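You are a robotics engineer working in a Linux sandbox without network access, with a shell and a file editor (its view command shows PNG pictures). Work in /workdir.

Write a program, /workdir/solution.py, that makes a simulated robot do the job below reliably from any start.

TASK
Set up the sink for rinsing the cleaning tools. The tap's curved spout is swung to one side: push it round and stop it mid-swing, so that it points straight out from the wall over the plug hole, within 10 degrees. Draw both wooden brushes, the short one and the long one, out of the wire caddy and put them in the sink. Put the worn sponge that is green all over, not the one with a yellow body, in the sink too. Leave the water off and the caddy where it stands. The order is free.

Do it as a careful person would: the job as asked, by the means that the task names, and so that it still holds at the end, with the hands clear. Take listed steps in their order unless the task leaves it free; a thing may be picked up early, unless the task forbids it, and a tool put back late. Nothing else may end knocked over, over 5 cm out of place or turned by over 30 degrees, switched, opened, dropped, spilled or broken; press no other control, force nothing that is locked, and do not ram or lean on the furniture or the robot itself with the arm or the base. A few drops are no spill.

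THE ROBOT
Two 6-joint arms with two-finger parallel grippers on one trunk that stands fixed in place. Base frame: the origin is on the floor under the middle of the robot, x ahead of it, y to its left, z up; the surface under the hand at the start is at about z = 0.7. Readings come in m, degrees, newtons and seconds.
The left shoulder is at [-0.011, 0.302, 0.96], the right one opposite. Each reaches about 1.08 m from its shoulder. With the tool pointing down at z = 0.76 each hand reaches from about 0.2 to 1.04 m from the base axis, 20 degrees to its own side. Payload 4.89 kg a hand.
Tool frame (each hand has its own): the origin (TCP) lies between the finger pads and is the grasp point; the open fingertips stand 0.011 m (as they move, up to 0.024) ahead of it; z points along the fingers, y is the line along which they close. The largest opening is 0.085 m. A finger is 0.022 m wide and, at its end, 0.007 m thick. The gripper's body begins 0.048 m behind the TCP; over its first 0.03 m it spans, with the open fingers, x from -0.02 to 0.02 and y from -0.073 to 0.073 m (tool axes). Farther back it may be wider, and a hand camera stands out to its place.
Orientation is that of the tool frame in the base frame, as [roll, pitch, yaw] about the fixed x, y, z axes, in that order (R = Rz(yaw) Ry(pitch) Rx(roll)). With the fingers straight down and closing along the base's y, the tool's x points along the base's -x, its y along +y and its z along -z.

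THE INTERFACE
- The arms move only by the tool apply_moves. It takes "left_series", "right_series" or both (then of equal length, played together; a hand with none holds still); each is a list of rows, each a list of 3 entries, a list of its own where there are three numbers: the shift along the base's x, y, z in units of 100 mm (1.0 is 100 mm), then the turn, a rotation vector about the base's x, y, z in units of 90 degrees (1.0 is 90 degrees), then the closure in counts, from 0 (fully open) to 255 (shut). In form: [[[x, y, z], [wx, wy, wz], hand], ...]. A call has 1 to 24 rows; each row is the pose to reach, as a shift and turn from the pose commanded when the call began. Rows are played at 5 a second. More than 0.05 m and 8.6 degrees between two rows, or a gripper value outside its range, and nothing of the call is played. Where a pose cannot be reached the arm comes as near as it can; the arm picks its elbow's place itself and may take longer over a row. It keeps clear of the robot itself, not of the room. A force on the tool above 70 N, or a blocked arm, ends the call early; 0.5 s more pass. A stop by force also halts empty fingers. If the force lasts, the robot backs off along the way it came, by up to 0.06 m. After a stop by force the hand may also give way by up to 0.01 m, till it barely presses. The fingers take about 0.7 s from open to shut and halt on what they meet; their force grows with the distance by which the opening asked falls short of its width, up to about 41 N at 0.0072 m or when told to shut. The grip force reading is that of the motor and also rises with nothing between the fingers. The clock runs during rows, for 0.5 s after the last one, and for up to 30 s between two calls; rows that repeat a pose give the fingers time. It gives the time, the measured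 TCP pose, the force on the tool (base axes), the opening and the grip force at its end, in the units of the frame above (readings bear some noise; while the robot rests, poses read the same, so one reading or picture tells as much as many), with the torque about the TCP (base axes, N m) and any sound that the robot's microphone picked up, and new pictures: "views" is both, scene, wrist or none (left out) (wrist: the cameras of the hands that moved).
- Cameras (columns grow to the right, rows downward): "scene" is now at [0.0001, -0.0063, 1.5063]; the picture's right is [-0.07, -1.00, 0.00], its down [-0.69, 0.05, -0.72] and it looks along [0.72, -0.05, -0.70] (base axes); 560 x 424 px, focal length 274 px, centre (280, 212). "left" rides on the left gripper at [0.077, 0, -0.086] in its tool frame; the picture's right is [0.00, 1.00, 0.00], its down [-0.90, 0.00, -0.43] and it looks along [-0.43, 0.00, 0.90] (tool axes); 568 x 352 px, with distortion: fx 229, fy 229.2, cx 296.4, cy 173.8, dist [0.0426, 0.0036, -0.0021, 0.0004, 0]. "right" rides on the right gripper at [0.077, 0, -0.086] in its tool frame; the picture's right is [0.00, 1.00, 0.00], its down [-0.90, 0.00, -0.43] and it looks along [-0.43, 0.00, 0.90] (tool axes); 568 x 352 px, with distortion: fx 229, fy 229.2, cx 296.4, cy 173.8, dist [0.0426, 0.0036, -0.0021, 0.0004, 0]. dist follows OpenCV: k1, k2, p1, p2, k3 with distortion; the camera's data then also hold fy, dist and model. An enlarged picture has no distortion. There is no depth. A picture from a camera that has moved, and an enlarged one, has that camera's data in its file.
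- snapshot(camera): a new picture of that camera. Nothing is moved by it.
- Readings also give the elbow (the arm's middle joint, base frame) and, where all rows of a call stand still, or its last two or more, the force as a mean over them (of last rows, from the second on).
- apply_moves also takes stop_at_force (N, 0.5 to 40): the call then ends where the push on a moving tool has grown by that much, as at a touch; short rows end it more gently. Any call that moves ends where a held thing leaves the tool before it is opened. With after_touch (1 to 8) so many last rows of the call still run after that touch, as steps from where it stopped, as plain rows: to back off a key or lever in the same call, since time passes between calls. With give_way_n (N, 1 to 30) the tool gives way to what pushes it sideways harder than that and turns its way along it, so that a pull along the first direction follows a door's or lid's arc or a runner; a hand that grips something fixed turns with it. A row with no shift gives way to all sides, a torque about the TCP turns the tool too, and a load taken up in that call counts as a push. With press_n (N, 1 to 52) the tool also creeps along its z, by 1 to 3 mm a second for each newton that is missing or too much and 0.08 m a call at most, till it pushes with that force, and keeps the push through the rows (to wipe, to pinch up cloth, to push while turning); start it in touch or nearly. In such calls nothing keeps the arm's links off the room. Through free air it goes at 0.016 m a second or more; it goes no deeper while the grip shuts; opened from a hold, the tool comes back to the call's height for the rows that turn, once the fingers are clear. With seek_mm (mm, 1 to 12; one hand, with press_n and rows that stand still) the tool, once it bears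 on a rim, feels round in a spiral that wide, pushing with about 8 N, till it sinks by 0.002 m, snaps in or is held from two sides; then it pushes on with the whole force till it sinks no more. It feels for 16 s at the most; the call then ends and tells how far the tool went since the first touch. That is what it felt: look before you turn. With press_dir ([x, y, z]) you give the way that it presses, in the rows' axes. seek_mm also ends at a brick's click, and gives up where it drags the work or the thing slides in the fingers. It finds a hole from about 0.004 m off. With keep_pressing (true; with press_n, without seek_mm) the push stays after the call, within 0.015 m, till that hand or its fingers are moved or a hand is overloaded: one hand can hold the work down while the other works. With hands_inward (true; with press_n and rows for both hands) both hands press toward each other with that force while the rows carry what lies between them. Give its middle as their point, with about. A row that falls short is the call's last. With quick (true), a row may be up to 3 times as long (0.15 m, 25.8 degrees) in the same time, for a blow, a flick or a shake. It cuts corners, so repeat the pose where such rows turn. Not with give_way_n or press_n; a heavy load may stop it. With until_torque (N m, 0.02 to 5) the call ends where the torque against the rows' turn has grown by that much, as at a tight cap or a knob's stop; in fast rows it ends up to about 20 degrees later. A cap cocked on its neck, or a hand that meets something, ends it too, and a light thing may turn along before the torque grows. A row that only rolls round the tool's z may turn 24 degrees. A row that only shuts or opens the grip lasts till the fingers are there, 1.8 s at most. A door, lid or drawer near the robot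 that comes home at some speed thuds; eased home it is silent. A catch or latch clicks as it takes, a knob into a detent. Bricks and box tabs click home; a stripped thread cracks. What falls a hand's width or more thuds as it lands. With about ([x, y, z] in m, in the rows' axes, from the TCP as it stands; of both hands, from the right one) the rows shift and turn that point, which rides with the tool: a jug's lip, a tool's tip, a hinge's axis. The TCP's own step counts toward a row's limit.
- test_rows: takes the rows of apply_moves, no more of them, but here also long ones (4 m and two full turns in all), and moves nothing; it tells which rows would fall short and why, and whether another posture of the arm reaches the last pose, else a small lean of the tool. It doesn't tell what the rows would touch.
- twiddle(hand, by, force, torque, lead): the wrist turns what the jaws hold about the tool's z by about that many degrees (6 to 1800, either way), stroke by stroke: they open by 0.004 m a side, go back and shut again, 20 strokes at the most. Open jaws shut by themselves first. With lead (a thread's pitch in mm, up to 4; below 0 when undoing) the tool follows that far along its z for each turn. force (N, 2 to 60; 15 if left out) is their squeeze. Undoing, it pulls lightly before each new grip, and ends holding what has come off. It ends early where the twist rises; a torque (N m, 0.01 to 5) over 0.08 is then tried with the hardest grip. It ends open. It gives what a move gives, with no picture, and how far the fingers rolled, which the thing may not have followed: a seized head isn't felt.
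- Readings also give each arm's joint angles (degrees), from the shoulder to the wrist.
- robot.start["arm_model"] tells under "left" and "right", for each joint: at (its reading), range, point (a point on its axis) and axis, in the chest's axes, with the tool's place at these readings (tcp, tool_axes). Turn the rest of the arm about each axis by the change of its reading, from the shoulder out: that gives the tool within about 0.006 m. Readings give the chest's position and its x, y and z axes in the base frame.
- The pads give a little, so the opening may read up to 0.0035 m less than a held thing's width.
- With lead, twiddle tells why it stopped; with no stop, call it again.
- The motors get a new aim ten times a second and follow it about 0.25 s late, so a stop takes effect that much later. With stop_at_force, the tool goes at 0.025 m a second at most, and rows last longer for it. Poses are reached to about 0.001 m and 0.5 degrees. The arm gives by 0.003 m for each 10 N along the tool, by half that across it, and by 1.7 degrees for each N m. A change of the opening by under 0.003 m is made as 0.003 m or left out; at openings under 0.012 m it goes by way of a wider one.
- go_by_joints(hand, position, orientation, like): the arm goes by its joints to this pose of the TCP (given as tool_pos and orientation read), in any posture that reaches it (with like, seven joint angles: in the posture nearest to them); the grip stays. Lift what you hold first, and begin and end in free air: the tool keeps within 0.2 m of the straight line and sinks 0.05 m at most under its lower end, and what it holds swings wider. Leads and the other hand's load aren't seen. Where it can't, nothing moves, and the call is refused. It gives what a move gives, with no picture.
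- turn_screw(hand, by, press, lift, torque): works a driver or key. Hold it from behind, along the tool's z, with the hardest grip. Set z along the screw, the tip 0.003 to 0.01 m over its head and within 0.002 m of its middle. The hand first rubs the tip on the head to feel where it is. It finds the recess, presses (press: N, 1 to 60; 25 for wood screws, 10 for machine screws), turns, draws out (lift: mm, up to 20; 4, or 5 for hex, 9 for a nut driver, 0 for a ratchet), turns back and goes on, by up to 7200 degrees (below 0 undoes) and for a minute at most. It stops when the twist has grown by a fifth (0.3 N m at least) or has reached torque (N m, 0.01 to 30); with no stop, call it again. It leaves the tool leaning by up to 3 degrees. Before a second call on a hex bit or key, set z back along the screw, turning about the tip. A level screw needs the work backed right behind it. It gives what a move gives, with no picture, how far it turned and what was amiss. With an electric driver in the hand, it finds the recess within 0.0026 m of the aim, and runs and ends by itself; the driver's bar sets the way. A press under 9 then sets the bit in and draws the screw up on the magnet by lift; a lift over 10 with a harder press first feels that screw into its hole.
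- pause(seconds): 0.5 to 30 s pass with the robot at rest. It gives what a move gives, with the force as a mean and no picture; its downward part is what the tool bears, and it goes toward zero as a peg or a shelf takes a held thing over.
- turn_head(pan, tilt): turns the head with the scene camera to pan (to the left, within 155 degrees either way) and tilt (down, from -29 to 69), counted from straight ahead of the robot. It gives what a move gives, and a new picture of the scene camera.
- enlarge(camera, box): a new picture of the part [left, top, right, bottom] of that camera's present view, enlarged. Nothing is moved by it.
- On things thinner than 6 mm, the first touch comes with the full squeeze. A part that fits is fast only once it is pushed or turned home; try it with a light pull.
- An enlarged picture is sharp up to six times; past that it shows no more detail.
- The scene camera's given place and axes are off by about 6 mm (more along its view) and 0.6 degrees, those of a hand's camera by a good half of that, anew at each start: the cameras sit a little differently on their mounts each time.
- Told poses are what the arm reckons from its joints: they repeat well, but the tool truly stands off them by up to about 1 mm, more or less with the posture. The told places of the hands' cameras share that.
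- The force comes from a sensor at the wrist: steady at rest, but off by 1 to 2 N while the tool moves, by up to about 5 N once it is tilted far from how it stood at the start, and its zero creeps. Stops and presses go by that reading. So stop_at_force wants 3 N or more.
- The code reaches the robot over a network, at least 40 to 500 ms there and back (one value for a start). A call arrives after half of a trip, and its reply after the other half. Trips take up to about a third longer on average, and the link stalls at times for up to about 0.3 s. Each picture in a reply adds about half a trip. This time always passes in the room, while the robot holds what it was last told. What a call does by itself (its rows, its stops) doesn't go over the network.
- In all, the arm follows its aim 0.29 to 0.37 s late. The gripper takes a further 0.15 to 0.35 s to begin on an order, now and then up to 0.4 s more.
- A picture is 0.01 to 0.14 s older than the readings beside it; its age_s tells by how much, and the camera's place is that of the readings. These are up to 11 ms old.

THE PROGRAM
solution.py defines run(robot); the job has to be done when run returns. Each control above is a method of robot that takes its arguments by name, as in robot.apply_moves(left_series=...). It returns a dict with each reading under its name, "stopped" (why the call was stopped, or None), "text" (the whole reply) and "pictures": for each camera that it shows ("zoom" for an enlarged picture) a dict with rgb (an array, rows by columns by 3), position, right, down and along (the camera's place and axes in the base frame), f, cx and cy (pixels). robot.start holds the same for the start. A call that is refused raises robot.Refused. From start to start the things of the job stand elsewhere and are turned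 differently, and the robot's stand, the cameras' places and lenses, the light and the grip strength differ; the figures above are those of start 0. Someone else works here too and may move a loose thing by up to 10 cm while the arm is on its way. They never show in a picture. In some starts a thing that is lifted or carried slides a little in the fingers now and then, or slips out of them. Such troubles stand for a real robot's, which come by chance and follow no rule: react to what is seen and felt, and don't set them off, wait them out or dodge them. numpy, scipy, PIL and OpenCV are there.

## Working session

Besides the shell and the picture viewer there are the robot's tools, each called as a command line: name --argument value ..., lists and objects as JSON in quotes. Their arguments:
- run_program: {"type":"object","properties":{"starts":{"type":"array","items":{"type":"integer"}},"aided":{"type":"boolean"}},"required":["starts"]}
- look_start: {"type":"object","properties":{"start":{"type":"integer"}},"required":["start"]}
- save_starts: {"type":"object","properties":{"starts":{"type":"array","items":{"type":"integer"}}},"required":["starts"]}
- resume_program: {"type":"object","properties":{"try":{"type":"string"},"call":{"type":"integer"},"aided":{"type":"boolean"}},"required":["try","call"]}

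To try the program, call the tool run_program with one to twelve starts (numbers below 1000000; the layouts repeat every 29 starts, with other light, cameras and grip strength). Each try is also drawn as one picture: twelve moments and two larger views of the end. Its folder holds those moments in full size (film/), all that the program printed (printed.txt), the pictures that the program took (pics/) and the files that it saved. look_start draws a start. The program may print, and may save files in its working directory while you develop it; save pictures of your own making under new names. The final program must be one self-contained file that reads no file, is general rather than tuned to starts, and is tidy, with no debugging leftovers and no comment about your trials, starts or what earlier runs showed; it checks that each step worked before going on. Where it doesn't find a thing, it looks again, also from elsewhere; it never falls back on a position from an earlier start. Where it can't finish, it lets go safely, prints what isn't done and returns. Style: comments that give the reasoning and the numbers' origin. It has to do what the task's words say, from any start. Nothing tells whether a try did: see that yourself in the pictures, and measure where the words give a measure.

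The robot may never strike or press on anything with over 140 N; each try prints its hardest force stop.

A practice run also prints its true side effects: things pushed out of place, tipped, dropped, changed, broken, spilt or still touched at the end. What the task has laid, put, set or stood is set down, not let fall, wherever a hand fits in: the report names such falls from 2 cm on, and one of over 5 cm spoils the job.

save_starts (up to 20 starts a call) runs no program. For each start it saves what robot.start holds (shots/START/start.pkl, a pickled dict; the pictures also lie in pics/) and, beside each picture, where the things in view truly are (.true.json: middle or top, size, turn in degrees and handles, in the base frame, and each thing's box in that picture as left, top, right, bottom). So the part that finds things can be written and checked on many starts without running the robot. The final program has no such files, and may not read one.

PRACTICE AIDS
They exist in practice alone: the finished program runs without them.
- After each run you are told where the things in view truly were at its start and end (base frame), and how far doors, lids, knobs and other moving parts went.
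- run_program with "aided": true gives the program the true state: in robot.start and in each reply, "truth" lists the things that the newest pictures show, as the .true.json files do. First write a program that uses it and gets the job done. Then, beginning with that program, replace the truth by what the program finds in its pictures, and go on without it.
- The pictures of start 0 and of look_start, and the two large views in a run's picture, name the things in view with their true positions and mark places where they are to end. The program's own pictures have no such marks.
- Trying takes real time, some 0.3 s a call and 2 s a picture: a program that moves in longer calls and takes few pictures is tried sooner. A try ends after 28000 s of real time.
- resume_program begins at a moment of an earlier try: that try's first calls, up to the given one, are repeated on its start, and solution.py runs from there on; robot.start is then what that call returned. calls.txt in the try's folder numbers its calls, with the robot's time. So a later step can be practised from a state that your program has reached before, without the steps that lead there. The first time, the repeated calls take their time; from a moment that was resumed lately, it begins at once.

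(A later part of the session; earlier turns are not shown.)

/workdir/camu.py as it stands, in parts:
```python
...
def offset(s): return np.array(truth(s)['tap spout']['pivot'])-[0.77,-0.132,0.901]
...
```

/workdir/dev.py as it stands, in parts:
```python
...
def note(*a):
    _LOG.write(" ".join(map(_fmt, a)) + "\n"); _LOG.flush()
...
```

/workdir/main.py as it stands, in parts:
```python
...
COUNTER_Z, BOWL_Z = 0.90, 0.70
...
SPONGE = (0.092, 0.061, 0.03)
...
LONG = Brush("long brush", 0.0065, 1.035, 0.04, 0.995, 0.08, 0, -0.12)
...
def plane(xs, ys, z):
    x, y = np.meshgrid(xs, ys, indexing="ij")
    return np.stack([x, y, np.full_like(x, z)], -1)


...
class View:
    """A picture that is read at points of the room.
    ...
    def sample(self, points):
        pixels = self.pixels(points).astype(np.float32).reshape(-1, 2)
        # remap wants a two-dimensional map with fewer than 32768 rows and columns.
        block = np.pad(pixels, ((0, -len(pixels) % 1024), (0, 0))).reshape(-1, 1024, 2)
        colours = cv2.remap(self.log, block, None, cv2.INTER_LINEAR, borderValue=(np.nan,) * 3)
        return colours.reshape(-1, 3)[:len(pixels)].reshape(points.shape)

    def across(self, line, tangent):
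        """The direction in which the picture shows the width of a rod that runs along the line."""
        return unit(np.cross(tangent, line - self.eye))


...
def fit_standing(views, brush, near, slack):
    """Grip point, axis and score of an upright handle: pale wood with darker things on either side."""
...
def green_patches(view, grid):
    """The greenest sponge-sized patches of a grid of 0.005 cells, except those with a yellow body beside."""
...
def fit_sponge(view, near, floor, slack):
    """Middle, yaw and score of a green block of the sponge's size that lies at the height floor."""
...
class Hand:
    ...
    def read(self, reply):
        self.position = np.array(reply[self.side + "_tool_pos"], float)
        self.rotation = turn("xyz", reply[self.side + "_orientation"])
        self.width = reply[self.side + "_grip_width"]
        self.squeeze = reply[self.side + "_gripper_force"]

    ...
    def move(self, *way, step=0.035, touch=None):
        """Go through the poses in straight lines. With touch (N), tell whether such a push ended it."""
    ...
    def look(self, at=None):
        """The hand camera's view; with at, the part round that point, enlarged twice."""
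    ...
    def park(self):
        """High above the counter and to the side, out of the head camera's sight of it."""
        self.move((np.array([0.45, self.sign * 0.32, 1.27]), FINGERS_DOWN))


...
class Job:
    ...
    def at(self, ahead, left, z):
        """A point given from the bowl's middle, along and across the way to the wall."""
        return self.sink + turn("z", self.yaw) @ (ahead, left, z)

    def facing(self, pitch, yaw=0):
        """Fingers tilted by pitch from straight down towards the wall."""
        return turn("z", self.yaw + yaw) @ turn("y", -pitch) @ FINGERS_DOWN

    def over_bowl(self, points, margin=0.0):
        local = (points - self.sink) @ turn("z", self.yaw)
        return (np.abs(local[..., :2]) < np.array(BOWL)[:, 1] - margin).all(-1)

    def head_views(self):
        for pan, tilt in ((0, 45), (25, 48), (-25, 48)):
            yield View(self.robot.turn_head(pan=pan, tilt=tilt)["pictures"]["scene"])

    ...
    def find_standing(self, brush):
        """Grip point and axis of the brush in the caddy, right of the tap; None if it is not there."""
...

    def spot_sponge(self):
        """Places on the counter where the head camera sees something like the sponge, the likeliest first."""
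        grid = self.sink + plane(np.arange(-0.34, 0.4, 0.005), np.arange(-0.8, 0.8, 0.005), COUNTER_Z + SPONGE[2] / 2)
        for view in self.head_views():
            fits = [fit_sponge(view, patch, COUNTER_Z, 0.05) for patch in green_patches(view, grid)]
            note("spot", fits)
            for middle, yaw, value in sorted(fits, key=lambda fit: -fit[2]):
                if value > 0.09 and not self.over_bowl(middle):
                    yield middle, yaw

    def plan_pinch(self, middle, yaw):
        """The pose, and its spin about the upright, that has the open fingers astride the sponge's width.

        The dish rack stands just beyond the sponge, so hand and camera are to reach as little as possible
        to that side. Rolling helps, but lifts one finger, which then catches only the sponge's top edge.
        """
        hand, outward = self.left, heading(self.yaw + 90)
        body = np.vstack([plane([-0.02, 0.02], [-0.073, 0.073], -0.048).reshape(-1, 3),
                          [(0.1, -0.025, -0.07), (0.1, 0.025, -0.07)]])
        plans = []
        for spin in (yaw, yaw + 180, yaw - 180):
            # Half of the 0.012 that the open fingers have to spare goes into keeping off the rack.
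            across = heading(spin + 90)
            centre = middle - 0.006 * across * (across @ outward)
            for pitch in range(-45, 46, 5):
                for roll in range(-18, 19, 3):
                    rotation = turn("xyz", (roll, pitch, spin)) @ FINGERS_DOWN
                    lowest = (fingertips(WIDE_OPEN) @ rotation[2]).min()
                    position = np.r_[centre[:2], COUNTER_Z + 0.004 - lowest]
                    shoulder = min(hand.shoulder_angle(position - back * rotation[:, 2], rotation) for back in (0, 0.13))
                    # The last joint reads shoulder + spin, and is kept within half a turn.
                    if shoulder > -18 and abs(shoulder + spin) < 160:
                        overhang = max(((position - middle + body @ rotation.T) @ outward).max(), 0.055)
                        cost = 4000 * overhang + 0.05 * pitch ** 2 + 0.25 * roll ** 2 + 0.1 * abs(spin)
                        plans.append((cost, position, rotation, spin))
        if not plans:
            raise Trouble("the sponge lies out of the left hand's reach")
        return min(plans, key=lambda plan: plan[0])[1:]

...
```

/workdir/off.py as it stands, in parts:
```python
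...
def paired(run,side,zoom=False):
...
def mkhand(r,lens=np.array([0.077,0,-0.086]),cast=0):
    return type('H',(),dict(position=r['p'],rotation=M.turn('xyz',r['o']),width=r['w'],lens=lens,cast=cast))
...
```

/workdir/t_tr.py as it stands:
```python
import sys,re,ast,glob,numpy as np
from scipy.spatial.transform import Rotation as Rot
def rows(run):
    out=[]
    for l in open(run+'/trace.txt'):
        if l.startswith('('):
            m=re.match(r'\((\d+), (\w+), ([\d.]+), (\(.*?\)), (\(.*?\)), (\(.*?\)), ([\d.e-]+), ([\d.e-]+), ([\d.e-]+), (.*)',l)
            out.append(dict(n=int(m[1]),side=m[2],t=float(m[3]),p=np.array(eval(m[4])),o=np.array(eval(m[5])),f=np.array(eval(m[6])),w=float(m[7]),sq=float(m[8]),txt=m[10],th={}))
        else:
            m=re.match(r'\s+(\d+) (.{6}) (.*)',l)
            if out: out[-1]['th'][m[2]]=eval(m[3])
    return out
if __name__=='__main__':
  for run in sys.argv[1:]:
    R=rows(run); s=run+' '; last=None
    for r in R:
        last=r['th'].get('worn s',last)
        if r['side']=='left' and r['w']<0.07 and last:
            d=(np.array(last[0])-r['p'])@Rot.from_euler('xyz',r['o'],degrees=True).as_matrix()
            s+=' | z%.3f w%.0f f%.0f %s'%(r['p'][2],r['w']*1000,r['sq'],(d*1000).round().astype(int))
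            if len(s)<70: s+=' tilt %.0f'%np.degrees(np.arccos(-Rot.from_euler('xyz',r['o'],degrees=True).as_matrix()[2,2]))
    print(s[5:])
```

View /workdir/v/a.png

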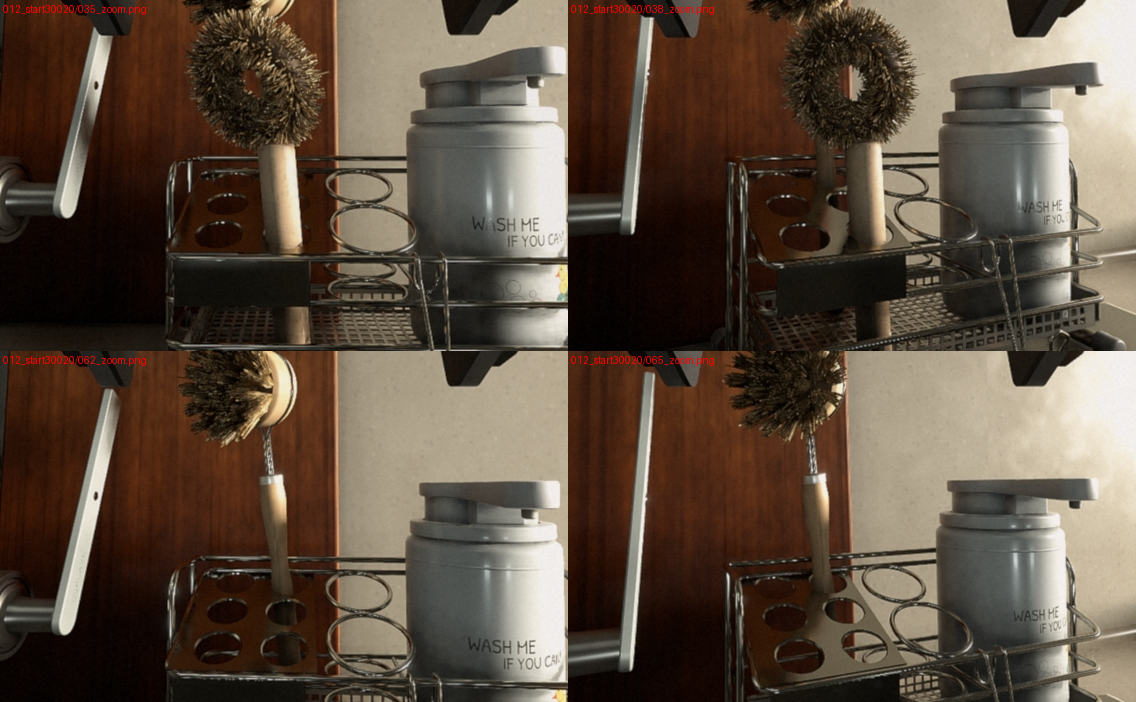

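```bash
cd /workdir && sed -n 22,200p runs/012_start40531/trace.txt | cut -c1-200 | sed -n '4,20p;42,70p'; cat runs/012_start40531/log.txt | sed -n 6,10p
```

```text
(33, right, 54.6, (0.7034, -0.3189, 1.024), (-162.6, 72.3, -163.9), (-3.6, -1.4, -6.1), 0.0504, 0.1, -3.4, ())
(35, right, 57.9, (0.7617, -0.3214, 1.006), (-162.9, 72.3, -164.2), (-3.8, -1.6, -6.4), 0.0504, 0.1, -3.3, ())
(36, right, 60.2, (0.7616, -0.3214, 1.006), (-162.8, 72.3, -164.2), (-3.4, -1.7, -6.1), 0.0166, 33.8, -3.3, ())
      36 coconu ([0.762, -0.315, 1.004], 5, 129.0)
(37, right, 63.5, (0.744, -0.3243, 1.104), (-177.6, 80.9, -177.8), (-3.7, -1.8, -6.9), 0.0166, 33.3, -4.9, ())
      37 wooden ([0.815, -0.311, 1.03], 6, 144.0)
      37 coconu ([0.746, -0.317, 1.096], 18, 123.0)
(38, right, 65.2, (0.6635, -0.3236, 1.113), (-177.6, 80.9, -177.8), (-3.3, -1.8, -6.9), 0.0166, 33.3, -5.9, ())
      38 coconu ([0.665, -0.316, 1.105], 18, 123.0)
(39, right, 69.7, (0.4814, -0.3497, 0.8306), (-179.6, -11, 179.4), (0.1, -0.2, 1.1), 0.0166, 33.6, -7.8, ())
      39 coconu ([0.473, -0.342, 0.829], 74, 100.0)
(40, right, 74.5, (0.4804, -0.3495, 0.7375), (179.8, -11.2, 179.5), (0.1, -0.7, 0.8), 0.0166, 34, -8, (stopped in row 4 (right hand): the force on the tool changed by as much as was asked; the command
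      40 coconu ([0.472, -0.342, 0.736], 76, 99.0)
(41, right, 76.6, (0.4805, -0.3495, 0.7376), (179.8, -11.2, 179.5), (-0.2, -0.6, 0.9), 0.0547, 0.1, -8, ())
      41 coconu ([0.488, -0.345, 0.732], 116, 45.0)
(42, right, 78.9, (0.4802, -0.3494, 1), (179.9, -11, 179.5), (0.5, -0.3, 0.8), 0.0551, 0.1, -8, ())
(43, right, 80, (0.4817, -0.2991, 0.9996), (180, -10.1, 179.5), (0.5, -0.6, 0.8), 0.0551, 0.1, -1.7, ())
(66, right, 121.7, (0.4494, -0.3198, 1.269), (179.9, 0.1, 179.8), (0.5, -0.6, -0.3), 0.0554, 0, -5.1, ())
(67, left, 123.2, (0.4501, 0.3198, 1.27), (-179.8, 0.1, -179.9), (-0.2, -0.2, 0.4), 0.0853, 0, -5.1, ())
(69, left, 127.1, (0.4692, 0.3012, 1.048), (173.9, 15, -149.7), (-0.4, -0.4, 1.3), 0.0853, 0, 5.9, ())
(71, left, 129, (0.4706, 0.3187, 0.9801), (173.9, 14.9, -148.5), (-0.9, -0.7, 0.8), 0.0853, 0.1, 3.3, ())
(73, left, 132.8, (0.4798, 0.3307, 0.9224), (174, 15, -148), (-0.7, -0.9, 1.2), 0.0853, 0.1, 1.5, ())
(75, left, 135.6, (0.4795, 0.3306, 0.9285), (173.9, 15, -148.1), (-1.4, -1.1, 4.1), 0.0468, 7.2, 1.6, ())
      75 worn s ([0.484, 0.336, 0.916], None, None)
(76, left, 138.1, (0.4666, 0.3128, 1.003), (173.8, 14.9, -148.2), (-0.9, -1.1, 0.8), 0.0443, 5.8, 4.3, ())
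      76 worn s ([0.472, 0.319, 0.987], None, None)
(77, left, 141.6, (0.4845, 0.0304, 0.831), (-179.8, 0.3, -147.9), (0.2, -0.2, 0.7), 0.0443, 6.1, 29.2, ())
      77 worn s ([0.487, 0.032, 0.813], None, None)
(78, left, 146.5, (0.4841, 0.0297, 0.7329), (-179.9, 0.3, -147.9), (-0.4, -0.8, 2.5), 0.0443, 7.2, 29.3, (stopped in row 4 (left hand): the force on the tool changed by as much as was asked; the comma
      78 worn s ([0.487, 0.032, 0.719], None, None)
(79, left, 148.8, (0.4841, 0.0304, 0.733), (-179.8, -0.1, -148.3), (0, 0.1, 0.6), 0.0853, 0.1, 29, ())
      79 worn s ([0.487, 0.03, 0.716], None, None)
(80, left, 150.3, (0.4842, 0.0301, 0.7141), (-179.8, -0.2, -148.3), (-0.2, -0.4, 0.4), 0.0853, 0.1, 29, ())
(81, left, 151.6, (0.4839, 0.0303, 0.7488), (-179.8, -0.1, -148.3), (0.4, -0.2, 0.3), 0.0853, 0, 29, ())
(83, left, 153.5, (0.4838, 0.0304, 0.7487), (-179.8, -0.1, -148.3), (0.6, -0.5, 0), 0.0853, 0.1, 29.1, ())
(84, left, 155.8, (0.4837, 0.0306, 1.001), (-179.8, -0.1, -148.3), (0.3, -0.5, -0.1), 0.0853, 0, 29, ())
(85, left, 157.5, (0.485, 0.0401, 0.9994), (179.9, -10.1, 179.7), (0.3, -0.1, -0.2), 0.0853, 0.1, 26.3, ())
(87, left, 160.9, (0.4498, 0.3198, 1.271), (-179.9, 0.2, -179.8), (0.2, -0.6, -0.6), 0.0853, 0, -5.1, ())
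(88, right, 163, (0.4498, -0.3198, 1.27), (180, 0, 179.8), (-0.3, -0.5, 0.3), 0.0853, 0, -5, ())
(89, right, 166.1, (0.5017, -0.2503, 1.13), (-180, 70.1, 179.5), (-3.4, -1.9, -5), 0.0853, 0.1, 9.5, ())
(91, right, 168, (0.5025, -0.0987, 1.13), (-180, 70.1, 179.4), (-3.1, -2.1, -5.9), 0.0853, 0.1, 36.2, ())
(93, right, 171.1, (0.4494, -0.3209, 1.271), (179.4, 0.1, 180), (0.2, -1, 0.2), 0.0853, 0.1, -5.6, ())
standing short brush [-0.0012, -0.189, 1.004] [0.0, 0.0933, 0.9956] 0.6124 0.2645
check [0.0, -0.0004, 0.0] 0.6536
grip 0.0166 33.8
drawn 0.0166 33.3
down True [0.4804, -0.3495, 0.7375] 0.0166 34
```

```bash
cd /workdir && cat > t_prof.py <<'E'
from off import *
import re
def lenses(run):
    o={}
    for l in open(run+'/log.txt'):
        m=re.match(r'lens (\w+) (\[.*?\]) \S+ (\[.*\])',l)
        if m: o[m[1]]=(np.array(eval(m[2]))/1000,np.array(eval(m[3]),np.float32))
    return o
def zooms(run):
    lens,cast=lenses(run)['right']; P=paired(run,'right',True)
    return [M.View(c,mkhand(r,lens,cast)) for f,c,r in P if 'zoom' in f]
if __name__=='__main__':
  for run in sys.argv[1:]:
    s=int(run.split('start')[1])%29; Z=zooms(run); near=np.array([0.79,-0.322,0])+offset(s)
    m,ax,v=M.fit_standing(Z[2:4],M.LONG,near,(0.08,0.09)); print(run,m,ax,v)
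    for view in Z[2:4]:
        line=m+np.linspace(-.015,.015,9)[:,None]*ax; ac=view.across(line,ax)
        c=np.array([view.sample(line+ac*d).mean(0) for d in np.arange(-0.011,0.0111,0.001)])
        print(' G',np.round(c[:,1],2)); print(' red',np.round(c[:,0]-c[:,1],2))
E
python3 t_prof.py runs/012_start30020 runs/012_start25
```

```text
runs/012_start30020 [ 0.826  -0.2668  1.035 ] [-0.1474  0.1106  0.9829] 0.42812580164521935
 G [3.68 3.68 3.68 3.83 4.25 4.59 4.77 4.79 4.77 4.73 4.68 4.61 4.49 4.38 4.27 4.22 4.18 4.05 3.81 3.66 3.65 3.67 3.69]
 red [0.58 0.59 0.58 0.49 0.35 0.22 0.14 0.12 0.12 0.13 0.14 0.14 0.13 0.13 0.12 0.12 0.13 0.2  0.36 0.5  0.55 0.57 0.57]
 G [3.9  3.89 3.88 3.88 4.15 4.64 4.84 4.82 4.76 4.64 4.48 4.41 4.31 4.25 4.22 4.17 4.08 3.96 3.83 3.7  3.7  3.77 3.78]
 red [0.47 0.48 0.48 0.47 0.36 0.2  0.12 0.11 0.12 0.13 0.13 0.12 0.12 0.12 0.13 0.13 0.17 0.24 0.33 0.45 0.51 0.53 0.53]
runs/012_start25 [ 0.8163 -0.3164  1.035 ] [-0.171   0.1282  0.9769] 0.6312896606326104
 G [3.09 3.07 3.13 3.38 3.75 4.09 4.37 4.49 4.54 4.58 4.62 4.66 4.67 4.65 4.62 4.57 4.51 4.3  3.79 3.45 3.42 3.43 3.44]
 red [0.53 0.55 0.51 0.43 0.34 0.24 0.18 0.17 0.17 0.17 0.17 0.17 0.17 0.18 0.18 0.19 0.18 0.21 0.32 0.43 0.47 0.48 0.48]
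 G [3.41 3.45 3.52 3.61 3.98 4.43 4.64 4.68 4.71 4.73 4.73 4.72 4.68 4.64 4.6  4.53 4.41 4.17 3.77 3.39 3.22 3.24 3.31]
 red [0.45 0.45 0.45 0.42 0.3  0.19 0.16 0.16 0.17 0.17 0.17 0.17 0.18 0.18 0.19 0.18 0.18 0.21 0.3  0.4  0.46 0.47 0.47]
```

```bash
cd /workdir && python3 - <<'E'
s=open('main.py').read()
old=s[s.index("    def spot_sponge(self):"):s.index("    def plan_pinch(")]
new='''    def counter_views(self):
        """Views of the counter left of the tap: from the head first, then from the left hand above it."""
        yield from self.head_views()
        for ahead in (-0.15, 0.05):
            self.left.move((self.at(ahead, 0.45, 1.2), self.facing(-10)))
            yield self.left.look()

    def spot_sponge(self):
        """Places on the counter, on the left hand's side of the tap, where something like the sponge is seen."""
        grid = self.sink + plane(np.arange(-0.34, 0.4, 0.005), np.arange(0.15, 0.8, 0.005), COUNTER_Z + SPONGE[2] / 2)
        for view in self.counter_views():
            fits = [fit_sponge(view, patch, COUNTER_Z, 0.05) for patch in green_patches(view, grid)]
            note("spot", fits)
            for middle, yaw, value in sorted(fits, key=lambda fit: -fit[2]):
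                if value > 0.115 and not self.over_bowl(middle):
                    yield middle, yaw

'''
s=s.replace(old,new)
open('main.py','w').write(s)
E
cat > extra1.py <<'E'

_init = Job.__init__
def _keep(self, robot):
    global JOB
    JOB = self; _init(self, robot)
Job.__init__ = _keep
_run2 = run
def run(robot):
    _run2(robot)
    note("EXTRA")
    JOB.find_standing(LONG)
    JOB.right.park()
    note("false sponge", list(JOB.spot_sponge()))
    JOB.left.park()
E
cat main.py dev.py extra1.py > solution.py
```

```text
(no output)
```

run_program --starts '[101,102,103,104,105,106,107,108,109,110,111,112]' --aided true

```text
start 101: the program ran to its end; ended at 220 s after 115 calls; force stops 0; side effects: none; picture: runs/013_start101/film.png
truly, at the start (base frame, m): tap spout middle [0.708, -0.207, 1.193], turned to 50.0 degrees (shut 0.0, open 55.0); wooden dish brush middle [0.81, -0.31, 1.03], turned 146.0 degrees; sink bowl top [0.513, -0.135, 0.7], turned -90.0 degrees; coconut fibre pot brush middle [0.762, -0.315, 1.004], turned 130.0 degrees; worn stained sponge middle [0.297, 0.357, 0.916]
truly, at the end (base frame, m): tap spout middle [0.673, -0.132, 1.193], turned to -0.3 degrees (shut 0.0, open 55.0); wooden dish brush middle [0.461, -0.253, 0.721], turned 178.0 degrees; sink bowl top [0.513, -0.135, 0.7], turned -90.0 degrees; coconut fibre pot brush middle [0.48, -0.355, 0.732], turned 55.0 degrees; worn stained sponge middle [0.473, 0.033, 0.716]; dish cloth middle [0.383, 0.522, 0.912], its own corners [[0.352, 0.561, 0.901], [0.326, 0.47, 0.901], [0.456, 0.45, 0.901], [0.478, 0.655, 0.904]], 32% lying open; soap pump middle [0.791, -0.423, 1.051], slid to -0.0 (shut 0.0, open 0.011); tap lever middle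 [0.782, -0.22, 1.033], turned to 0.0 degrees (shut 0.0, open 18.0); pump collar middle [0.798, -0.424, 0.985], turned -91.0 degrees; tap heat hub middle [0.77, -0.195, 0.997], turned to -0.0 degrees (shut 0.0, open 70.0); clip jaw middle [0.722, -0.384, 0.924], turned to -0.0 degrees (shut -20.0, open 24.0)
truly, parts that move: tap spout turns from 0 (shut) to 55 (open) degrees: 50 at the start, -0.3 to 50 on the way, -0.3 at the end; soap pump slides from 0 (shut) to 11 (open) mm: -0 at the start, -0 to -0 on the way, -0 at the end; tap lever turns from 0 (shut) to 18 (open) degrees: 0 at the start, 0 to 0 on the way, 0 at the end; tap heat hub turns from 0 (shut) to 70 (open) degrees: -0 at the start, -0 to -0 on the way, -0 at the end; clip jaw turns from -20 (shut) to 24 (open) degrees: -0 at the start, -0 to -0 on the way, -0 at the end; right sink cupboard door turns from 0 (shut) to 108 (open) degrees: 0 at the start, 0 to 0 on the way, 0 at the end; dishwasher program dial turns from 0 (shut) to 240 (open) degrees: 0 at the start, 0 to 0 on the way, 0 at the end; left sink cupboard door turns from 0 (shut) to 108 (open) degrees: 0 at the start, 0 to 0 on the way, 0 at the end

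start 102: the program ran to its end; ended at 194 s after 118 calls; force stops 0; side effects: none; picture: runs/013_start102/film.png
truly, at the start (base frame, m): tap spout middle [0.708, -0.157, 1.193], turned to 50.0 degrees (shut 0.0, open 55.0); wooden dish brush middle [0.81, -0.26, 1.03], turned 146.0 degrees; sink bowl top [0.513, -0.085, 0.7], turned -90.0 degrees; coconut fibre pot brush middle [0.762, -0.265, 1.004], turned 130.0 degrees; worn stained sponge middle [0.467, 0.403, 0.916]
truly, at the end (base frame, m): tap spout middle [0.673, -0.082, 1.193], turned to -0.2 degrees (shut 0.0, open 55.0); wooden dish brush middle [0.458, -0.202, 0.721], turned 179.0 degrees; sink bowl top [0.513, -0.085, 0.7], turned -90.0 degrees; coconut fibre pot brush middle [0.471, -0.303, 0.732], turned 57.0 degrees; worn stained sponge middle [0.474, 0.079, 0.716]; soap pump middle [0.792, -0.374, 1.051], slid to -0.0 (shut 0.0, open 0.011); pump collar middle [0.799, -0.374, 0.985], turned -92.0 degrees; tap lever middle [0.782, -0.17, 1.033], turned to 0.0 degrees (shut 0.0, open 18.0); clip jaw middle [0.723, -0.334, 0.924], turned to -0.0 degrees (shut -20.0, open 24.0); dish cloth middle [0.383, 0.572, 0.912], its own corners [[0.352, 0.611, 0.901], [0.326, 0.52, 0.901], [0.456, 0.5, 0.901], [0.478, 0.705, 0.904]], 32% lying open
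truly, parts that move: tap spout turns from 0 (shut) to 55 (open) degrees: 50 at the start, -0.2 to 50 on the way, -0.2 at the end; soap pump slides from 0 (shut) to 11 (open) mm: -0 at the start, -0 to -0 on the way, -0 at the end; tap lever turns from 0 (shut) to 18 (open) degrees: 0 at the start, 0 to 0 on the way, 0 at the end; tap heat hub turns from 0 (shut) to 70 (open) degrees: -0 at the start, -0 to -0 on the way, -0 at the end; clip jaw turns from -20 (shut) to 24 (open) degrees: -0 at the start, -0 to -0 on the way, -0 at the end; right sink cupboard door turns from 0 (shut) to 108 (open) degrees: 0 at the start, 0 to 0 on the way, 0 at the end; dishwasher wall switch turns from -10 (shut) to 10 (open) degrees: 10 at the start, 10 to 10 on the way, 10 at the end; dishwasher program dial turns from 0 (shut) to 240 (open) degrees: 0 at the start, 0 to 0 on the way, 0 at the end

start 103: the program ran to its end; ended at 204 s after 118 calls; force stops 0; side effects: none; picture: runs/013_start103/film.png
truly, at the start (base frame, m): tap spout middle [0.708, -0.207, 1.193], turned to 50.0 degrees (shut 0.0, open 55.0); wooden dish brush middle [0.81, -0.31, 1.03], turned 146.0 degrees; sink bowl top [0.513, -0.135, 0.7], turned -90.0 degrees; coconut fibre pot brush middle [0.762, -0.315, 1.004], turned 130.0 degrees; worn stained sponge middle [0.62, 0.328, 0.916]; soap pump middle [0.791, -0.424, 1.051], slid to -0.0 (shut 0.0, open 0.011); tap lever middle [0.782, -0.22, 1.033], turned to 0.0 degrees (shut 0.0, open 18.0); pump collar middle [0.798, -0.424, 0.985], turned -91.0 degrees
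truly, at the end (base frame, m): tap spout middle [0.673, -0.131, 1.193], turned to -0.5 degrees (shut 0.0, open 55.0); wooden dish brush middle [0.478, -0.256, 0.721], turned 178.0 degrees; sink bowl top [0.513, -0.135, 0.7], turned -90.0 degrees; coconut fibre pot brush middle [0.497, -0.351, 0.732], turned 55.0 degrees; worn stained sponge middle [0.489, 0.032, 0.716]; dish cloth middle [0.383, 0.522, 0.912], its own corners [[0.352, 0.561, 0.901], [0.326, 0.47, 0.901], [0.456, 0.45, 0.901], [0.478, 0.655, 0.904]], 32% lying open; soap pump middle [0.791, -0.423, 1.051], slid to -0.0 (shut 0.0, open 0.011); tap lever middle [0.782, -0.22, 1.033], turned to 0.0 degrees (shut 0.0, open 18.0); pump collar middle [0.798, -0.424, 0.985], turned -91.0 degrees; tap heat hub middle [0.77, -0.195, 0.997], turned to -0.0 degrees (shut 0.0, open 70.0); clip jaw middle [0.723, -0.384, 0.924], turned to -0.0 degrees (shut -20.0, open 24.0)
truly, parts that move: tap spout turns from 0 (shut) to 55 (open) degrees: 50 at the start, -0.5 to 50 on the way, -0.5 at the end; soap pump slides from 0 (shut) to 11 (open) mm: -0 at the start, -0 to -0 on the way, -0 at the end; tap lever turns from 0 (shut) to 18 (open) degrees: 0 at the start, 0 to 0 on the way, 0 at the end; tap heat hub turns from 0 (shut) to 70 (open) degrees: -0 at the start, -0 to -0 on the way, -0 at the end; clip jaw turns from -20 (shut) to 24 (open) degrees: -0 at the start, -0 to -0 on the way, -0 at the end; right sink cupboard door turns from 0 (shut) to 108 (open) degrees: 0 at the start, 0 to 0 on the way, 0 at the end; dishwasher wall switch turns from -10 (shut) to 10 (open) degrees: 10 at the start, 10 to 10 on the way, 10 at the end; left sink cupboard door turns from 0 (shut) to 108 (open) degrees: 0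 at the start, 0 to 0 on the way, 0 at the end

start 104: the program ran to its end; ended at 219 s after 115 calls; force stops 0; side effects: none; picture: runs/013_start104/film.png
truly, at the start (base frame, m): tap spout middle [0.708, -0.157, 1.193], turned to 50.0 degrees (shut 0.0, open 55.0); wooden dish brush middle [0.81, -0.26, 1.03], turned 146.0 degrees; sink bowl top [0.513, -0.085, 0.7], turned -90.0 degrees; coconut fibre pot brush middle [0.762, -0.265, 1.004], turned 130.0 degrees; worn stained sponge middle [0.419, 0.367, 0.916]
truly, at the end (base frame, m): tap spout middle [0.673, -0.082, 1.193], turned to -0.5 degrees (shut 0.0, open 55.0); wooden dish brush middle [0.464, -0.204, 0.721], turned 179.0 degrees; sink bowl top [0.513, -0.085, 0.7], turned -90.0 degrees; coconut fibre pot brush middle [0.485, -0.3, 0.732], turned 52.0 degrees; worn stained sponge middle [0.479, 0.082, 0.716]; soap pump middle [0.791, -0.374, 1.051], slid to -0.0 (shut 0.0, open 0.011); pump collar middle [0.798, -0.374, 0.985], turned -91.0 degrees; tap lever middle [0.782, -0.17, 1.033], turned to 0.0 degrees (shut 0.0, open 18.0); clip jaw middle [0.723, -0.334, 0.924], turned to -0.0 degrees (shut -20.0, open 24.0); dish cloth middle [0.383, 0.572, 0.912], its own corners [[0.352, 0.611, 0.901], [0.326, 0.52, 0.901], [0.456, 0.5, 0.901], [0.478, 0.705, 0.904]], 32% lying open; wire hanging clip middle [0.747, -0.333, 0.935], turned -90.0 degrees
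truly, parts that move: tap spout turns from 0 (shut) to 55 (open) degrees: 50 at the start, -0.5 to 50 on the way, -0.5 at the end; soap pump slides from 0 (shut) to 11 (open) mm: -0 at the start, -0 to -0 on the way, -0 at the end; tap lever turns from 0 (shut) to 18 (open) degrees: 0 at the start, 0 to 0 on the way, 0 at the end; tap heat hub turns from 0 (shut) to 70 (open) degrees: -0 at the start, -0 to -0 on the way, -0 at the end; clip jaw turns from -20 (shut) to 24 (open) degrees: -0 at the start, -0 to -0 on the way, -0 at the end; right sink cupboard door turns from 0 (shut) to 108 (open) degrees: 0 at the start, 0 to 0 on the way, 0 at the end; left sink cupboard door turns from 0 (shut) to 108 (open) degrees: 0 at the start, 0 to 0 on the way, 0 at the end

start 105: the program ran to its end; ended at 212 s after 115 calls; force stops 0; side effects: none; picture: runs/013_start105/film.png
truly, at the start (base frame, m): tap spout middle [0.708, -0.207, 1.193], turned to 50.0 degrees (shut 0.0, open 55.0); wooden dish brush middle [0.81, -0.31, 1.03], turned 146.0 degrees; sink bowl top [0.513, -0.135, 0.7], turned -90.0 degrees; coconut fibre pot brush middle [0.762, -0.315, 1.004], turned 130.0 degrees; worn stained sponge middle [0.481, 0.338, 0.916]
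truly, at the end (base frame, m): tap spout middle [0.673, -0.132, 1.193], turned to 0.0 degrees (shut 0.0, open 55.0); wooden dish brush middle [0.453, -0.256, 0.721], turned 179.0 degrees; sink bowl top [0.513, -0.135, 0.7], turned -90.0 degrees; coconut fibre pot brush middle [0.473, -0.353, 0.732], turned 53.0 degrees; worn stained sponge middle [0.463, 0.027, 0.716]; dish cloth middle [0.383, 0.522, 0.912], its own corners [[0.352, 0.561, 0.901], [0.326, 0.47, 0.901], [0.456, 0.45, 0.901], [0.478, 0.655, 0.904]], 32% lying open; soap pump middle [0.791, -0.424, 1.051], slid to -0.0 (shut 0.0, open 0.011); tap lever middle [0.782, -0.22, 1.033], turned to 0.0 degrees (shut 0.0, open 18.0); pump collar middle [0.798, -0.424, 0.985], turned -91.0 degrees; tap heat hub middle [0.77, -0.195, 0.997], turned to -0.0 degrees (shut 0.0, open 70.0); clip jaw middle [0.722, -0.385, 0.924], turned to -0.0 degrees (shut -20.0, open 24.0)
truly, parts that move: tap spout turns from 0 (shut) to 55 (open) degrees: 50 at the start, 0 to 50 on the way, 0 at the end; soap pump slides from 0 (shut) to 11 (open) mm: -0 at the start, -0 to -0 on the way, -0 at the end; tap lever turns from 0 (shut) to 18 (open) degrees: 0 at the start, 0 to 0 on the way, 0 at the end; tap heat hub turns from 0 (shut) to 70 (open) degrees: -0 at the start, -0 to -0 on the way, -0 at the end; clip jaw turns from -20 (shut) to 24 (open) degrees: -0 at the start, -0 to -0 on the way, -0 at the end; right sink cupboard door turns from 0 (shut) to 108 (open) degrees: 0 at the start, 0 to 0 on the way, 0 at the end; dishwasher wall switch turns from -10 (shut) to 10 (open) degrees: 10 at the start, 10 to 10 on the way, 10 at the end; left sink cupboard door turns from 0 (shut) to 108 (open) degrees: 0 at the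 start, 0 to 0 on the way, 0 at the end

start 106: the program ran to its end; ended at 187 s after 115 calls; force stops 0; side effects: none; picture: runs/013_start106/film.png
truly, at the start (base frame, m): tap spout middle [0.708, -0.157, 1.193], turned to 50.0 degrees (shut 0.0, open 55.0); wooden dish brush middle [0.81, -0.26, 1.03], turned 146.0 degrees; sink bowl top [0.513, -0.085, 0.7], turned -90.0 degrees; coconut fibre pot brush middle [0.762, -0.265, 1.004], turned 130.0 degrees; worn stained sponge middle [0.601, 0.385, 0.916]; tap lever middle [0.782, -0.17, 1.033], turned to 0.0 degrees (shut 0.0, open 18.0); tap heat hub middle [0.77, -0.145, 0.997], turned to -0.0 degrees (shut 0.0, open 70.0)
truly, at the end (base frame, m): tap spout middle [0.673, -0.083, 1.193], turned to 0.3 degrees (shut 0.0, open 55.0); wooden dish brush middle [0.468, -0.207, 0.721], turned 179.0 degrees; sink bowl top [0.513, -0.085, 0.7], turned -90.0 degrees; coconut fibre pot brush middle [0.479, -0.305, 0.732], turned 55.0 degrees; worn stained sponge middle [0.478, 0.073, 0.716]; soap pump middle [0.791, -0.374, 1.051], slid to -0.0 (shut 0.0, open 0.011); pump collar middle [0.798, -0.374, 0.985], turned -91.0 degrees; tap lever middle [0.782, -0.17, 1.033], turned to 0.0 degrees (shut 0.0, open 18.0); dish cloth middle [0.383, 0.572, 0.912], its own corners [[0.352, 0.611, 0.901], [0.326, 0.52, 0.901], [0.456, 0.5, 0.901], [0.478, 0.705, 0.904]], 32% lying open; wire hanging clip middle [0.747, -0.333, 0.935], turned -90.0 degrees
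truly, parts that move: tap spout turns from 0 (shut) to 55 (open) degrees: 50 at the start, 0.3 to 50 on the way, 0.3 at the end; tap lever turns from 0 (shut) to 18 (open) degrees: 0 at the start, 0 to 0 on the way, 0 at the end; tap heat hub turns from 0 (shut) to 70 (open) degrees: -0 at the start, -0 to -0 on the way, -0 at the end; soap pump slides from 0 (shut) to 11 (open) mm: -0 at the start, -0 to -0 on the way, -0 at the end; clip jaw turns from -20 (shut) to 24 (open) degrees: -0 at the start, -0 to -0 on the way, -0 at the end; right sink cupboard door turns from 0 (shut) to 108 (open) degrees: 0 at the start, 0 to 0 on the way, 0 at the end; dishwasher wall switch turns from -10 (shut) to 10 (open) degrees: 10 at the start, 10 to 10 on the way, 10 at the end; left sink cupboard door turns from 0 (shut) to 108 (open) degrees: 0 at the start, 0 to 0 on the way, 0 at the end

start 107: the program ran to its end; ended at 196 s after 115 calls; force stops 0; side effects: none; picture: runs/013_start107/film.png
truly, at the start (base frame, m): tap spout middle [0.708, -0.207, 1.193], turned to 50.0 degrees (shut 0.0, open 55.0); wooden dish brush middle [0.81, -0.31, 1.03], turned 146.0 degrees; sink bowl top [0.513, -0.135, 0.7], turned -90.0 degrees; coconut fibre pot brush middle [0.762, -0.315, 1.004], turned 130.0 degrees; worn stained sponge middle [0.294, 0.324, 0.916]
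truly, at the end (base frame, m): tap spout middle [0.673, -0.133, 1.193], turned to 0.2 degrees (shut 0.0, open 55.0); wooden dish brush middle [0.475, -0.256, 0.721], turned -180.0 degrees; sink bowl top [0.513, -0.135, 0.7], turned -90.0 degrees; coconut fibre pot brush middle [0.494, -0.357, 0.732], turned 55.0 degrees; worn stained sponge middle [0.485, 0.026, 0.716]; dish cloth middle [0.383, 0.522, 0.912], its own corners [[0.352, 0.561, 0.901], [0.326, 0.47, 0.901], [0.456, 0.45, 0.901], [0.478, 0.655, 0.904]], 32% lying open; soap pump middle [0.791, -0.424, 1.051], slid to -0.0 (shut 0.0, open 0.011); tap lever middle [0.782, -0.22, 1.033], turned to 0.0 degrees (shut 0.0, open 18.0); pump collar middle [0.798, -0.424, 0.985], turned -91.0 degrees; tap heat hub middle [0.77, -0.195, 0.997], turned to -0.0 degrees (shut 0.0, open 70.0); clip jaw middle [0.723, -0.384, 0.924], turned to -0.0 degrees (shut -20.0, open 24.0)
truly, parts that move: tap spout turns from 0 (shut) to 55 (open) degrees: 50 at the start, 0.2 to 50 on the way, 0.2 at the end; soap pump slides from 0 (shut) to 11 (open) mm: -0 at the start, -0 to -0 on the way, -0 at the end; tap lever turns from 0 (shut) to 18 (open) degrees: 0 at the start, 0 to 0 on the way, 0 at the end; tap heat hub turns from 0 (shut) to 70 (open) degrees: -0 at the start, -0 to -0 on the way, -0 at the end; clip jaw turns from -20 (shut) to 24 (open) degrees: -0 at the start, -0 to -0 on the way, -0 at the end; right sink cupboard door turns from 0 (shut) to 108 (open) degrees: 0 at the start, 0 to 0 on the way, 0 at the end; dishwasher program dial turns from 0 (shut) to 240 (open) degrees: 0 at the start, 0 to 0 on the way, 0 at the end; left sink cupboard door turns from 0 (shut) to 108 (open) degrees: 0 at the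 start, 0 to 0 on the way, 0 at the end

start 108: the program ran to its end; ended at 205 s after 115 calls; force stops 0; side effects: none; picture: runs/013_start108/film.png
truly, at the start (base frame, m): tap spout middle [0.758, -0.157, 1.193], turned to 50.0 degrees (shut 0.0, open 55.0); wooden dish brush middle [0.86, -0.26, 1.03], turned 146.0 degrees; sink bowl top [0.563, -0.085, 0.7], turned -90.0 degrees; coconut fibre pot brush middle [0.812, -0.265, 1.004], turned 130.0 degrees; worn stained sponge middle [0.455, 0.395, 0.916]; soap pump middle [0.841, -0.374, 1.051], slid to -0.0 (shut 0.0, open 0.011); clip jaw middle [0.773, -0.334, 0.924], turned to -0.0 degrees (shut -20.0, open 24.0); pump collar middle [0.848, -0.374, 0.985], turned -91.0 degrees
truly, at the end (base frame, m): tap spout middle [0.723, -0.083, 1.193], turned to 0.5 degrees (shut 0.0, open 55.0); wooden dish brush middle [0.509, -0.208, 0.721], turned 179.0 degrees; sink bowl top [0.563, -0.085, 0.7], turned -90.0 degrees; coconut fibre pot brush middle [0.529, -0.303, 0.732], turned 53.0 degrees; worn stained sponge middle [0.52, 0.073, 0.716]; dish cloth middle [0.433, 0.572, 0.912], its own corners [[0.402, 0.611, 0.901], [0.376, 0.52, 0.901], [0.506, 0.5, 0.901], [0.528, 0.705, 0.904]], 32% lying open
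truly, parts that move: tap spout turns from 0 (shut) to 55 (open) degrees: 50 at the start, 0.5 to 50 on the way, 0.5 at the end; soap pump slides from 0 (shut) to 11 (open) mm: -0 at the start, -0 to -0 on the way, -0 at the end; clip jaw turns from -20 (shut) to 24 (open) degrees: -0 at the start, -0 to -0 on the way, -0 at the end; tap lever turns from 0 (shut) to 18 (open) degrees: 0 at the start, 0 to 0 on the way, 0 at the end; tap heat hub turns from 0 (shut) to 70 (open) degrees: -0 at the start, -0 to -0 on the way, -0 at the end; right sink cupboard door turns from 0 (shut) to 108 (open) degrees: 0 at the start, 0 to 0 on the way, 0 at the end; left sink cupboard door turns from 0 (shut) to 108 (open) degrees: 0 at the start, 0 to 0 on the way, 0 at the end; dishwasher wall switch turns from -10 (shut) to 10 (open) degrees: 10 at the start, 10 to 10 on the way, 10 at the end

start 109: the program ran to its end; ended at 239 s after 115 calls; force stops 0; side effects: none; picture: runs/013_start109/film.png
truly, at the start (base frame, m): tap spout middle [0.708, -0.207, 1.193], turned to 50.0 degrees (shut 0.0, open 55.0); wooden dish brush middle [0.81, -0.31, 1.03], turned 146.0 degrees; sink bowl top [0.513, -0.135, 0.7], turned -90.0 degrees; coconut fibre pot brush middle [0.762, -0.315, 1.004], turned 130.0 degrees; worn stained sponge middle [0.632, 0.319, 0.916]
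truly, at the end (base frame, m): tap spout middle [0.673, -0.133, 1.193], turned to 0.3 degrees (shut 0.0, open 55.0); wooden dish brush middle [0.476, -0.258, 0.721], turned 179.0 degrees; sink bowl top [0.513, -0.135, 0.7], turned -90.0 degrees; coconut fibre pot brush middle [0.496, -0.353, 0.732], turned 54.0 degrees; worn stained sponge middle [0.485, 0.027, 0.716]; dish cloth middle [0.383, 0.522, 0.912], its own corners [[0.352, 0.561, 0.901], [0.326, 0.47, 0.901], [0.456, 0.45, 0.901], [0.478, 0.655, 0.904]], 32% lying open; soap pump middle [0.791, -0.423, 1.051], slid to -0.0 (shut 0.0, open 0.011); tap lever middle [0.782, -0.22, 1.033], turned to 0.0 degrees (shut 0.0, open 18.0); pump collar middle [0.798, -0.424, 0.985], turned -91.0 degrees; tap heat hub middle [0.77, -0.195, 0.997], turned to -0.0 degrees (shut 0.0, open 70.0); clip jaw middle [0.722, -0.384, 0.924], turned to -0.0 degrees (shut -20.0, open 24.0)
truly, parts that move: tap spout turns from 0 (shut) to 55 (open) degrees: 50 at the start, 0.3 to 50 on the way, 0.3 at the end; soap pump slides from 0 (shut) to 11 (open) mm: -0 at the start, -0 to -0 on the way, -0 at the end; tap lever turns from 0 (shut) to 18 (open) degrees: 0 at the start, 0 to 0 on the way, 0 at the end; tap heat hub turns from 0 (shut) to 70 (open) degrees: -0 at the start, -0 to -0 on the way, -0 at the end; clip jaw turns from -20 (shut) to 24 (open) degrees: -0 at the start, -0 to -0 on the way, -0 at the end; right sink cupboard door turns from 0 (shut) to 108 (open) degrees: 0 at the start, 0 to 0 on the way, 0 at the end; dishwasher wall switch turns from -10 (shut) to 10 (open) degrees: 10 at the start, 10 to 10 on the way, 10 at the end; left sink cupboard door turns from 0 (shut) to 108 (open) degrees: 0 at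 the start, 0 to 0 on the way, 0 at the end

start 110: the program ran to its end; ended at 241 s after 115 calls; force stops 0; side effects: none; picture: runs/013_start110/film.png
truly, at the start (base frame, m): tap spout middle [0.758, -0.157, 1.193], turned to 50.0 degrees (shut 0.0, open 55.0); wooden dish brush middle [0.86, -0.26, 1.03], turned 146.0 degrees; sink bowl top [0.563, -0.085, 0.7], turned -90.0 degrees; coconut fibre pot brush middle [0.812, -0.265, 1.004], turned 130.0 degrees; worn stained sponge middle [0.754, 0.363, 0.917]; tap lever middle [0.832, -0.17, 1.033], turned to 0.0 degrees (shut 0.0, open 18.0); soap pump middle [0.841, -0.374, 1.051], slid to -0.0 (shut 0.0, open 0.011); tap heat hub middle [0.82, -0.145, 0.997], turned to -0.0 degrees (shut 0.0, open 70.0); clip jaw middle [0.773, -0.334, 0.924], turned to -0.0 degrees (shut -20.0, open 24.0); pump collar middle [0.848, -0.374, 0.985], turned -91.0 degrees; wire hanging clip middle [0.797, -0.333, 0.935], turned -90.0 degrees
truly, at the end (base frame, m): tap spout middle [0.723, -0.083, 1.193], turned to 0.2 degrees (shut 0.0, open 55.0); wooden dish brush middle [0.527, -0.207, 0.721], turned 178.0 degrees; sink bowl top [0.563, -0.085, 0.7], turned -90.0 degrees; coconut fibre pot brush middle [0.545, -0.304, 0.732], turned 57.0 degrees; worn stained sponge middle [0.536, 0.079, 0.716]; dish cloth middle [0.433, 0.572, 0.912], its own corners [[0.402, 0.611, 0.901], [0.376, 0.52, 0.901], [0.506, 0.5, 0.901], [0.528, 0.705, 0.904]], 32% lying open; soap pump middle [0.839, -0.374, 1.051], slid to -0.0 (shut 0.0, open 0.011)
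truly, parts that move: tap spout turns from 0 (shut) to 55 (open) degrees: 50 at the start, 0.2 to 50 on the way, 0.2 at the end; tap lever turns from 0 (shut) to 18 (open) degrees: 0 at the start, 0 to 0 on the way, 0 at the end; soap pump slides from 0 (shut) to 11 (open) mm: -0 at the start, -0 to -0 on the way, -0 at the end; tap heat hub turns from 0 (shut) to 70 (open) degrees: -0 at the start, -0 to -0 on the way, -0 at the end; clip jaw turns from -20 (shut) to 24 (open) degrees: -0 at the start, -0 to -0 on the way, -0 at the end; right sink cupboard door turns from 0 (shut) to 108 (open) degrees: 0 at the start, 0 to 0 on the way, 0 at the end; dishwasher wall switch turns from -10 (shut) to 10 (open) degrees: 10 at the start, 10 to 10 on the way, 10 at the end; left sink cupboard door turns from 0 (shut) to 108 (open) degrees: 0 at the start, 0 to 0 on the way, 0 at the end

start 111: the program ran to its end; ended at 209 s after 115 calls; force stops 0; side effects: none; picture: runs/013_start111/film.png
truly, at the start (base frame, m): tap spout middle [0.708, -0.257, 1.193], turned to 50.0 degrees (shut 0.0, open 55.0); wooden dish brush middle [0.81, -0.36, 1.03], turned 146.0 degrees; sink bowl top [0.513, -0.185, 0.7], turned -90.0 degrees; coconut fibre pot brush middle [0.762, -0.365, 1.004], turned 130.0 degrees; worn stained sponge middle [0.32, 0.266, 0.916]
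truly, at the end (base frame, m): tap spout middle [0.673, -0.182, 1.193], turned to -0.2 degrees (shut 0.0, open 55.0); wooden dish brush middle [0.47, -0.314, 0.721], turned 175.0 degrees; sink bowl top [0.513, -0.185, 0.7], turned -90.0 degrees; coconut fibre pot brush middle [0.487, -0.404, 0.732], turned 55.0 degrees; worn stained sponge middle [0.478, -0.018, 0.716]; dish cloth middle [0.383, 0.472, 0.912], its own corners [[0.352, 0.511, 0.901], [0.326, 0.42, 0.901], [0.456, 0.4, 0.901], [0.478, 0.605, 0.904]], 32% lying open; tap lever middle [0.782, -0.27, 1.033], turned to 0.0 degrees (shut 0.0, open 18.0); tap heat hub middle [0.77, -0.245, 0.997], turned to -0.0 degrees (shut 0.0, open 70.0); soap pump middle [0.791, -0.473, 1.051], slid to -0.0 (shut 0.0, open 0.011)
truly, parts that move: tap spout turns from 0 (shut) to 55 (open) degrees: 50 at the start, -0.2 to 50 on the way, -0.2 at the end; tap lever turns from 0 (shut) to 18 (open) degrees: 0 at the start, 0 to 0 on the way, 0 at the end; soap pump slides from 0 (shut) to 11 (open) mm: -0 at the start, -0 to -0 on the way, -0 at the end; tap heat hub turns from 0 (shut) to 70 (open) degrees: -0 at the start, -0 to -0 on the way, -0 at the end; clip jaw turns from -20 (shut) to 24 (open) degrees: -0 at the start, -0 to -0 on the way, -0 at the end; right sink cupboard door turns from 0 (shut) to 108 (open) degrees: 0 at the start, 0 to 0 on the way, 0 at the end; dishwasher program dial turns from 0 (shut) to 240 (open) degrees: 0 at the start, 0 to 0 on the way, 0 at the end; left sink cupboard door turns from 0 (shut) to 108 (open) degrees: 0 at the start, 0 to 0 on the way, 0 at the end

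start 112: the program ran to its end; ended at 197 s after 115 calls; force stops 0; side effects: none; picture: runs/013_start112/film.png
truly, at the start (base frame, m): tap spout middle [0.708, -0.207, 1.193], turned to 50.0 degrees (shut 0.0, open 55.0); wooden dish brush middle [0.81, -0.31, 1.03], turned 146.0 degrees; sink bowl top [0.513, -0.135, 0.7], turned -90.0 degrees; coconut fibre pot brush middle [0.762, -0.315, 1.004], turned 130.0 degrees; worn stained sponge middle [0.712, 0.34, 0.916]; soap pump middle [0.791, -0.424, 1.051], slid to -0.0 (shut 0.0, open 0.011)
truly, at the end (base frame, m): tap spout middle [0.673, -0.132, 1.193], turned to -0.1 degrees (shut 0.0, open 55.0); wooden dish brush middle [0.472, -0.255, 0.721], turned -180.0 degrees; sink bowl top [0.513, -0.135, 0.7], turned -90.0 degrees; coconut fibre pot brush middle [0.492, -0.358, 0.732], turned 59.0 degrees; worn stained sponge middle [0.485, 0.024, 0.716]; dish cloth middle [0.383, 0.522, 0.912], its own corners [[0.352, 0.561, 0.901], [0.326, 0.47, 0.901], [0.456, 0.45, 0.901], [0.478, 0.655, 0.904]], 32% lying open; soap pump middle [0.791, -0.424, 1.051], slid to -0.0 (shut 0.0, open 0.011); tap lever middle [0.782, -0.22, 1.033], turned to 0.0 degrees (shut 0.0, open 18.0); pump collar middle [0.798, -0.424, 0.985], turned -91.0 degrees; tap heat hub middle [0.77, -0.195, 0.997], turned to -0.0 degrees (shut 0.0, open 70.0); clip jaw middle [0.722, -0.385, 0.924], turned to -0.0 degrees (shut -20.0, open 24.0)
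truly, parts that move: tap spout turns from 0 (shut) to 55 (open) degrees: 50 at the start, -0.1 to 50 on the way, -0.1 at the end; soap pump slides from 0 (shut) to 11 (open) mm: -0 at the start, -0 to -0 on the way, -0 at the end; tap lever turns from 0 (shut) to 18 (open) degrees: 0 at the start, 0 to 0 on the way, 0 at the end; tap heat hub turns from 0 (shut) to 70 (open) degrees: -0 at the start, -0 to -0 on the way, -0 at the end; clip jaw turns from -20 (shut) to 24 (open) degrees: -0 at the start, -0 to -0 on the way, -0 at the end; right sink cupboard door turns from 0 (shut) to 108 (open) degrees: 0 at the start, 0 to 0 on the way, 0 at the end; dishwasher wall switch turns from -10 (shut) to 10 (open) degrees: 10 at the start, 10 to 10 on the way, 10 at the end; left sink cupboard door turns from 0 (shut) to 108 (open) degrees: 0 at the start, 0 to 0 on the way, 0 at the end
```

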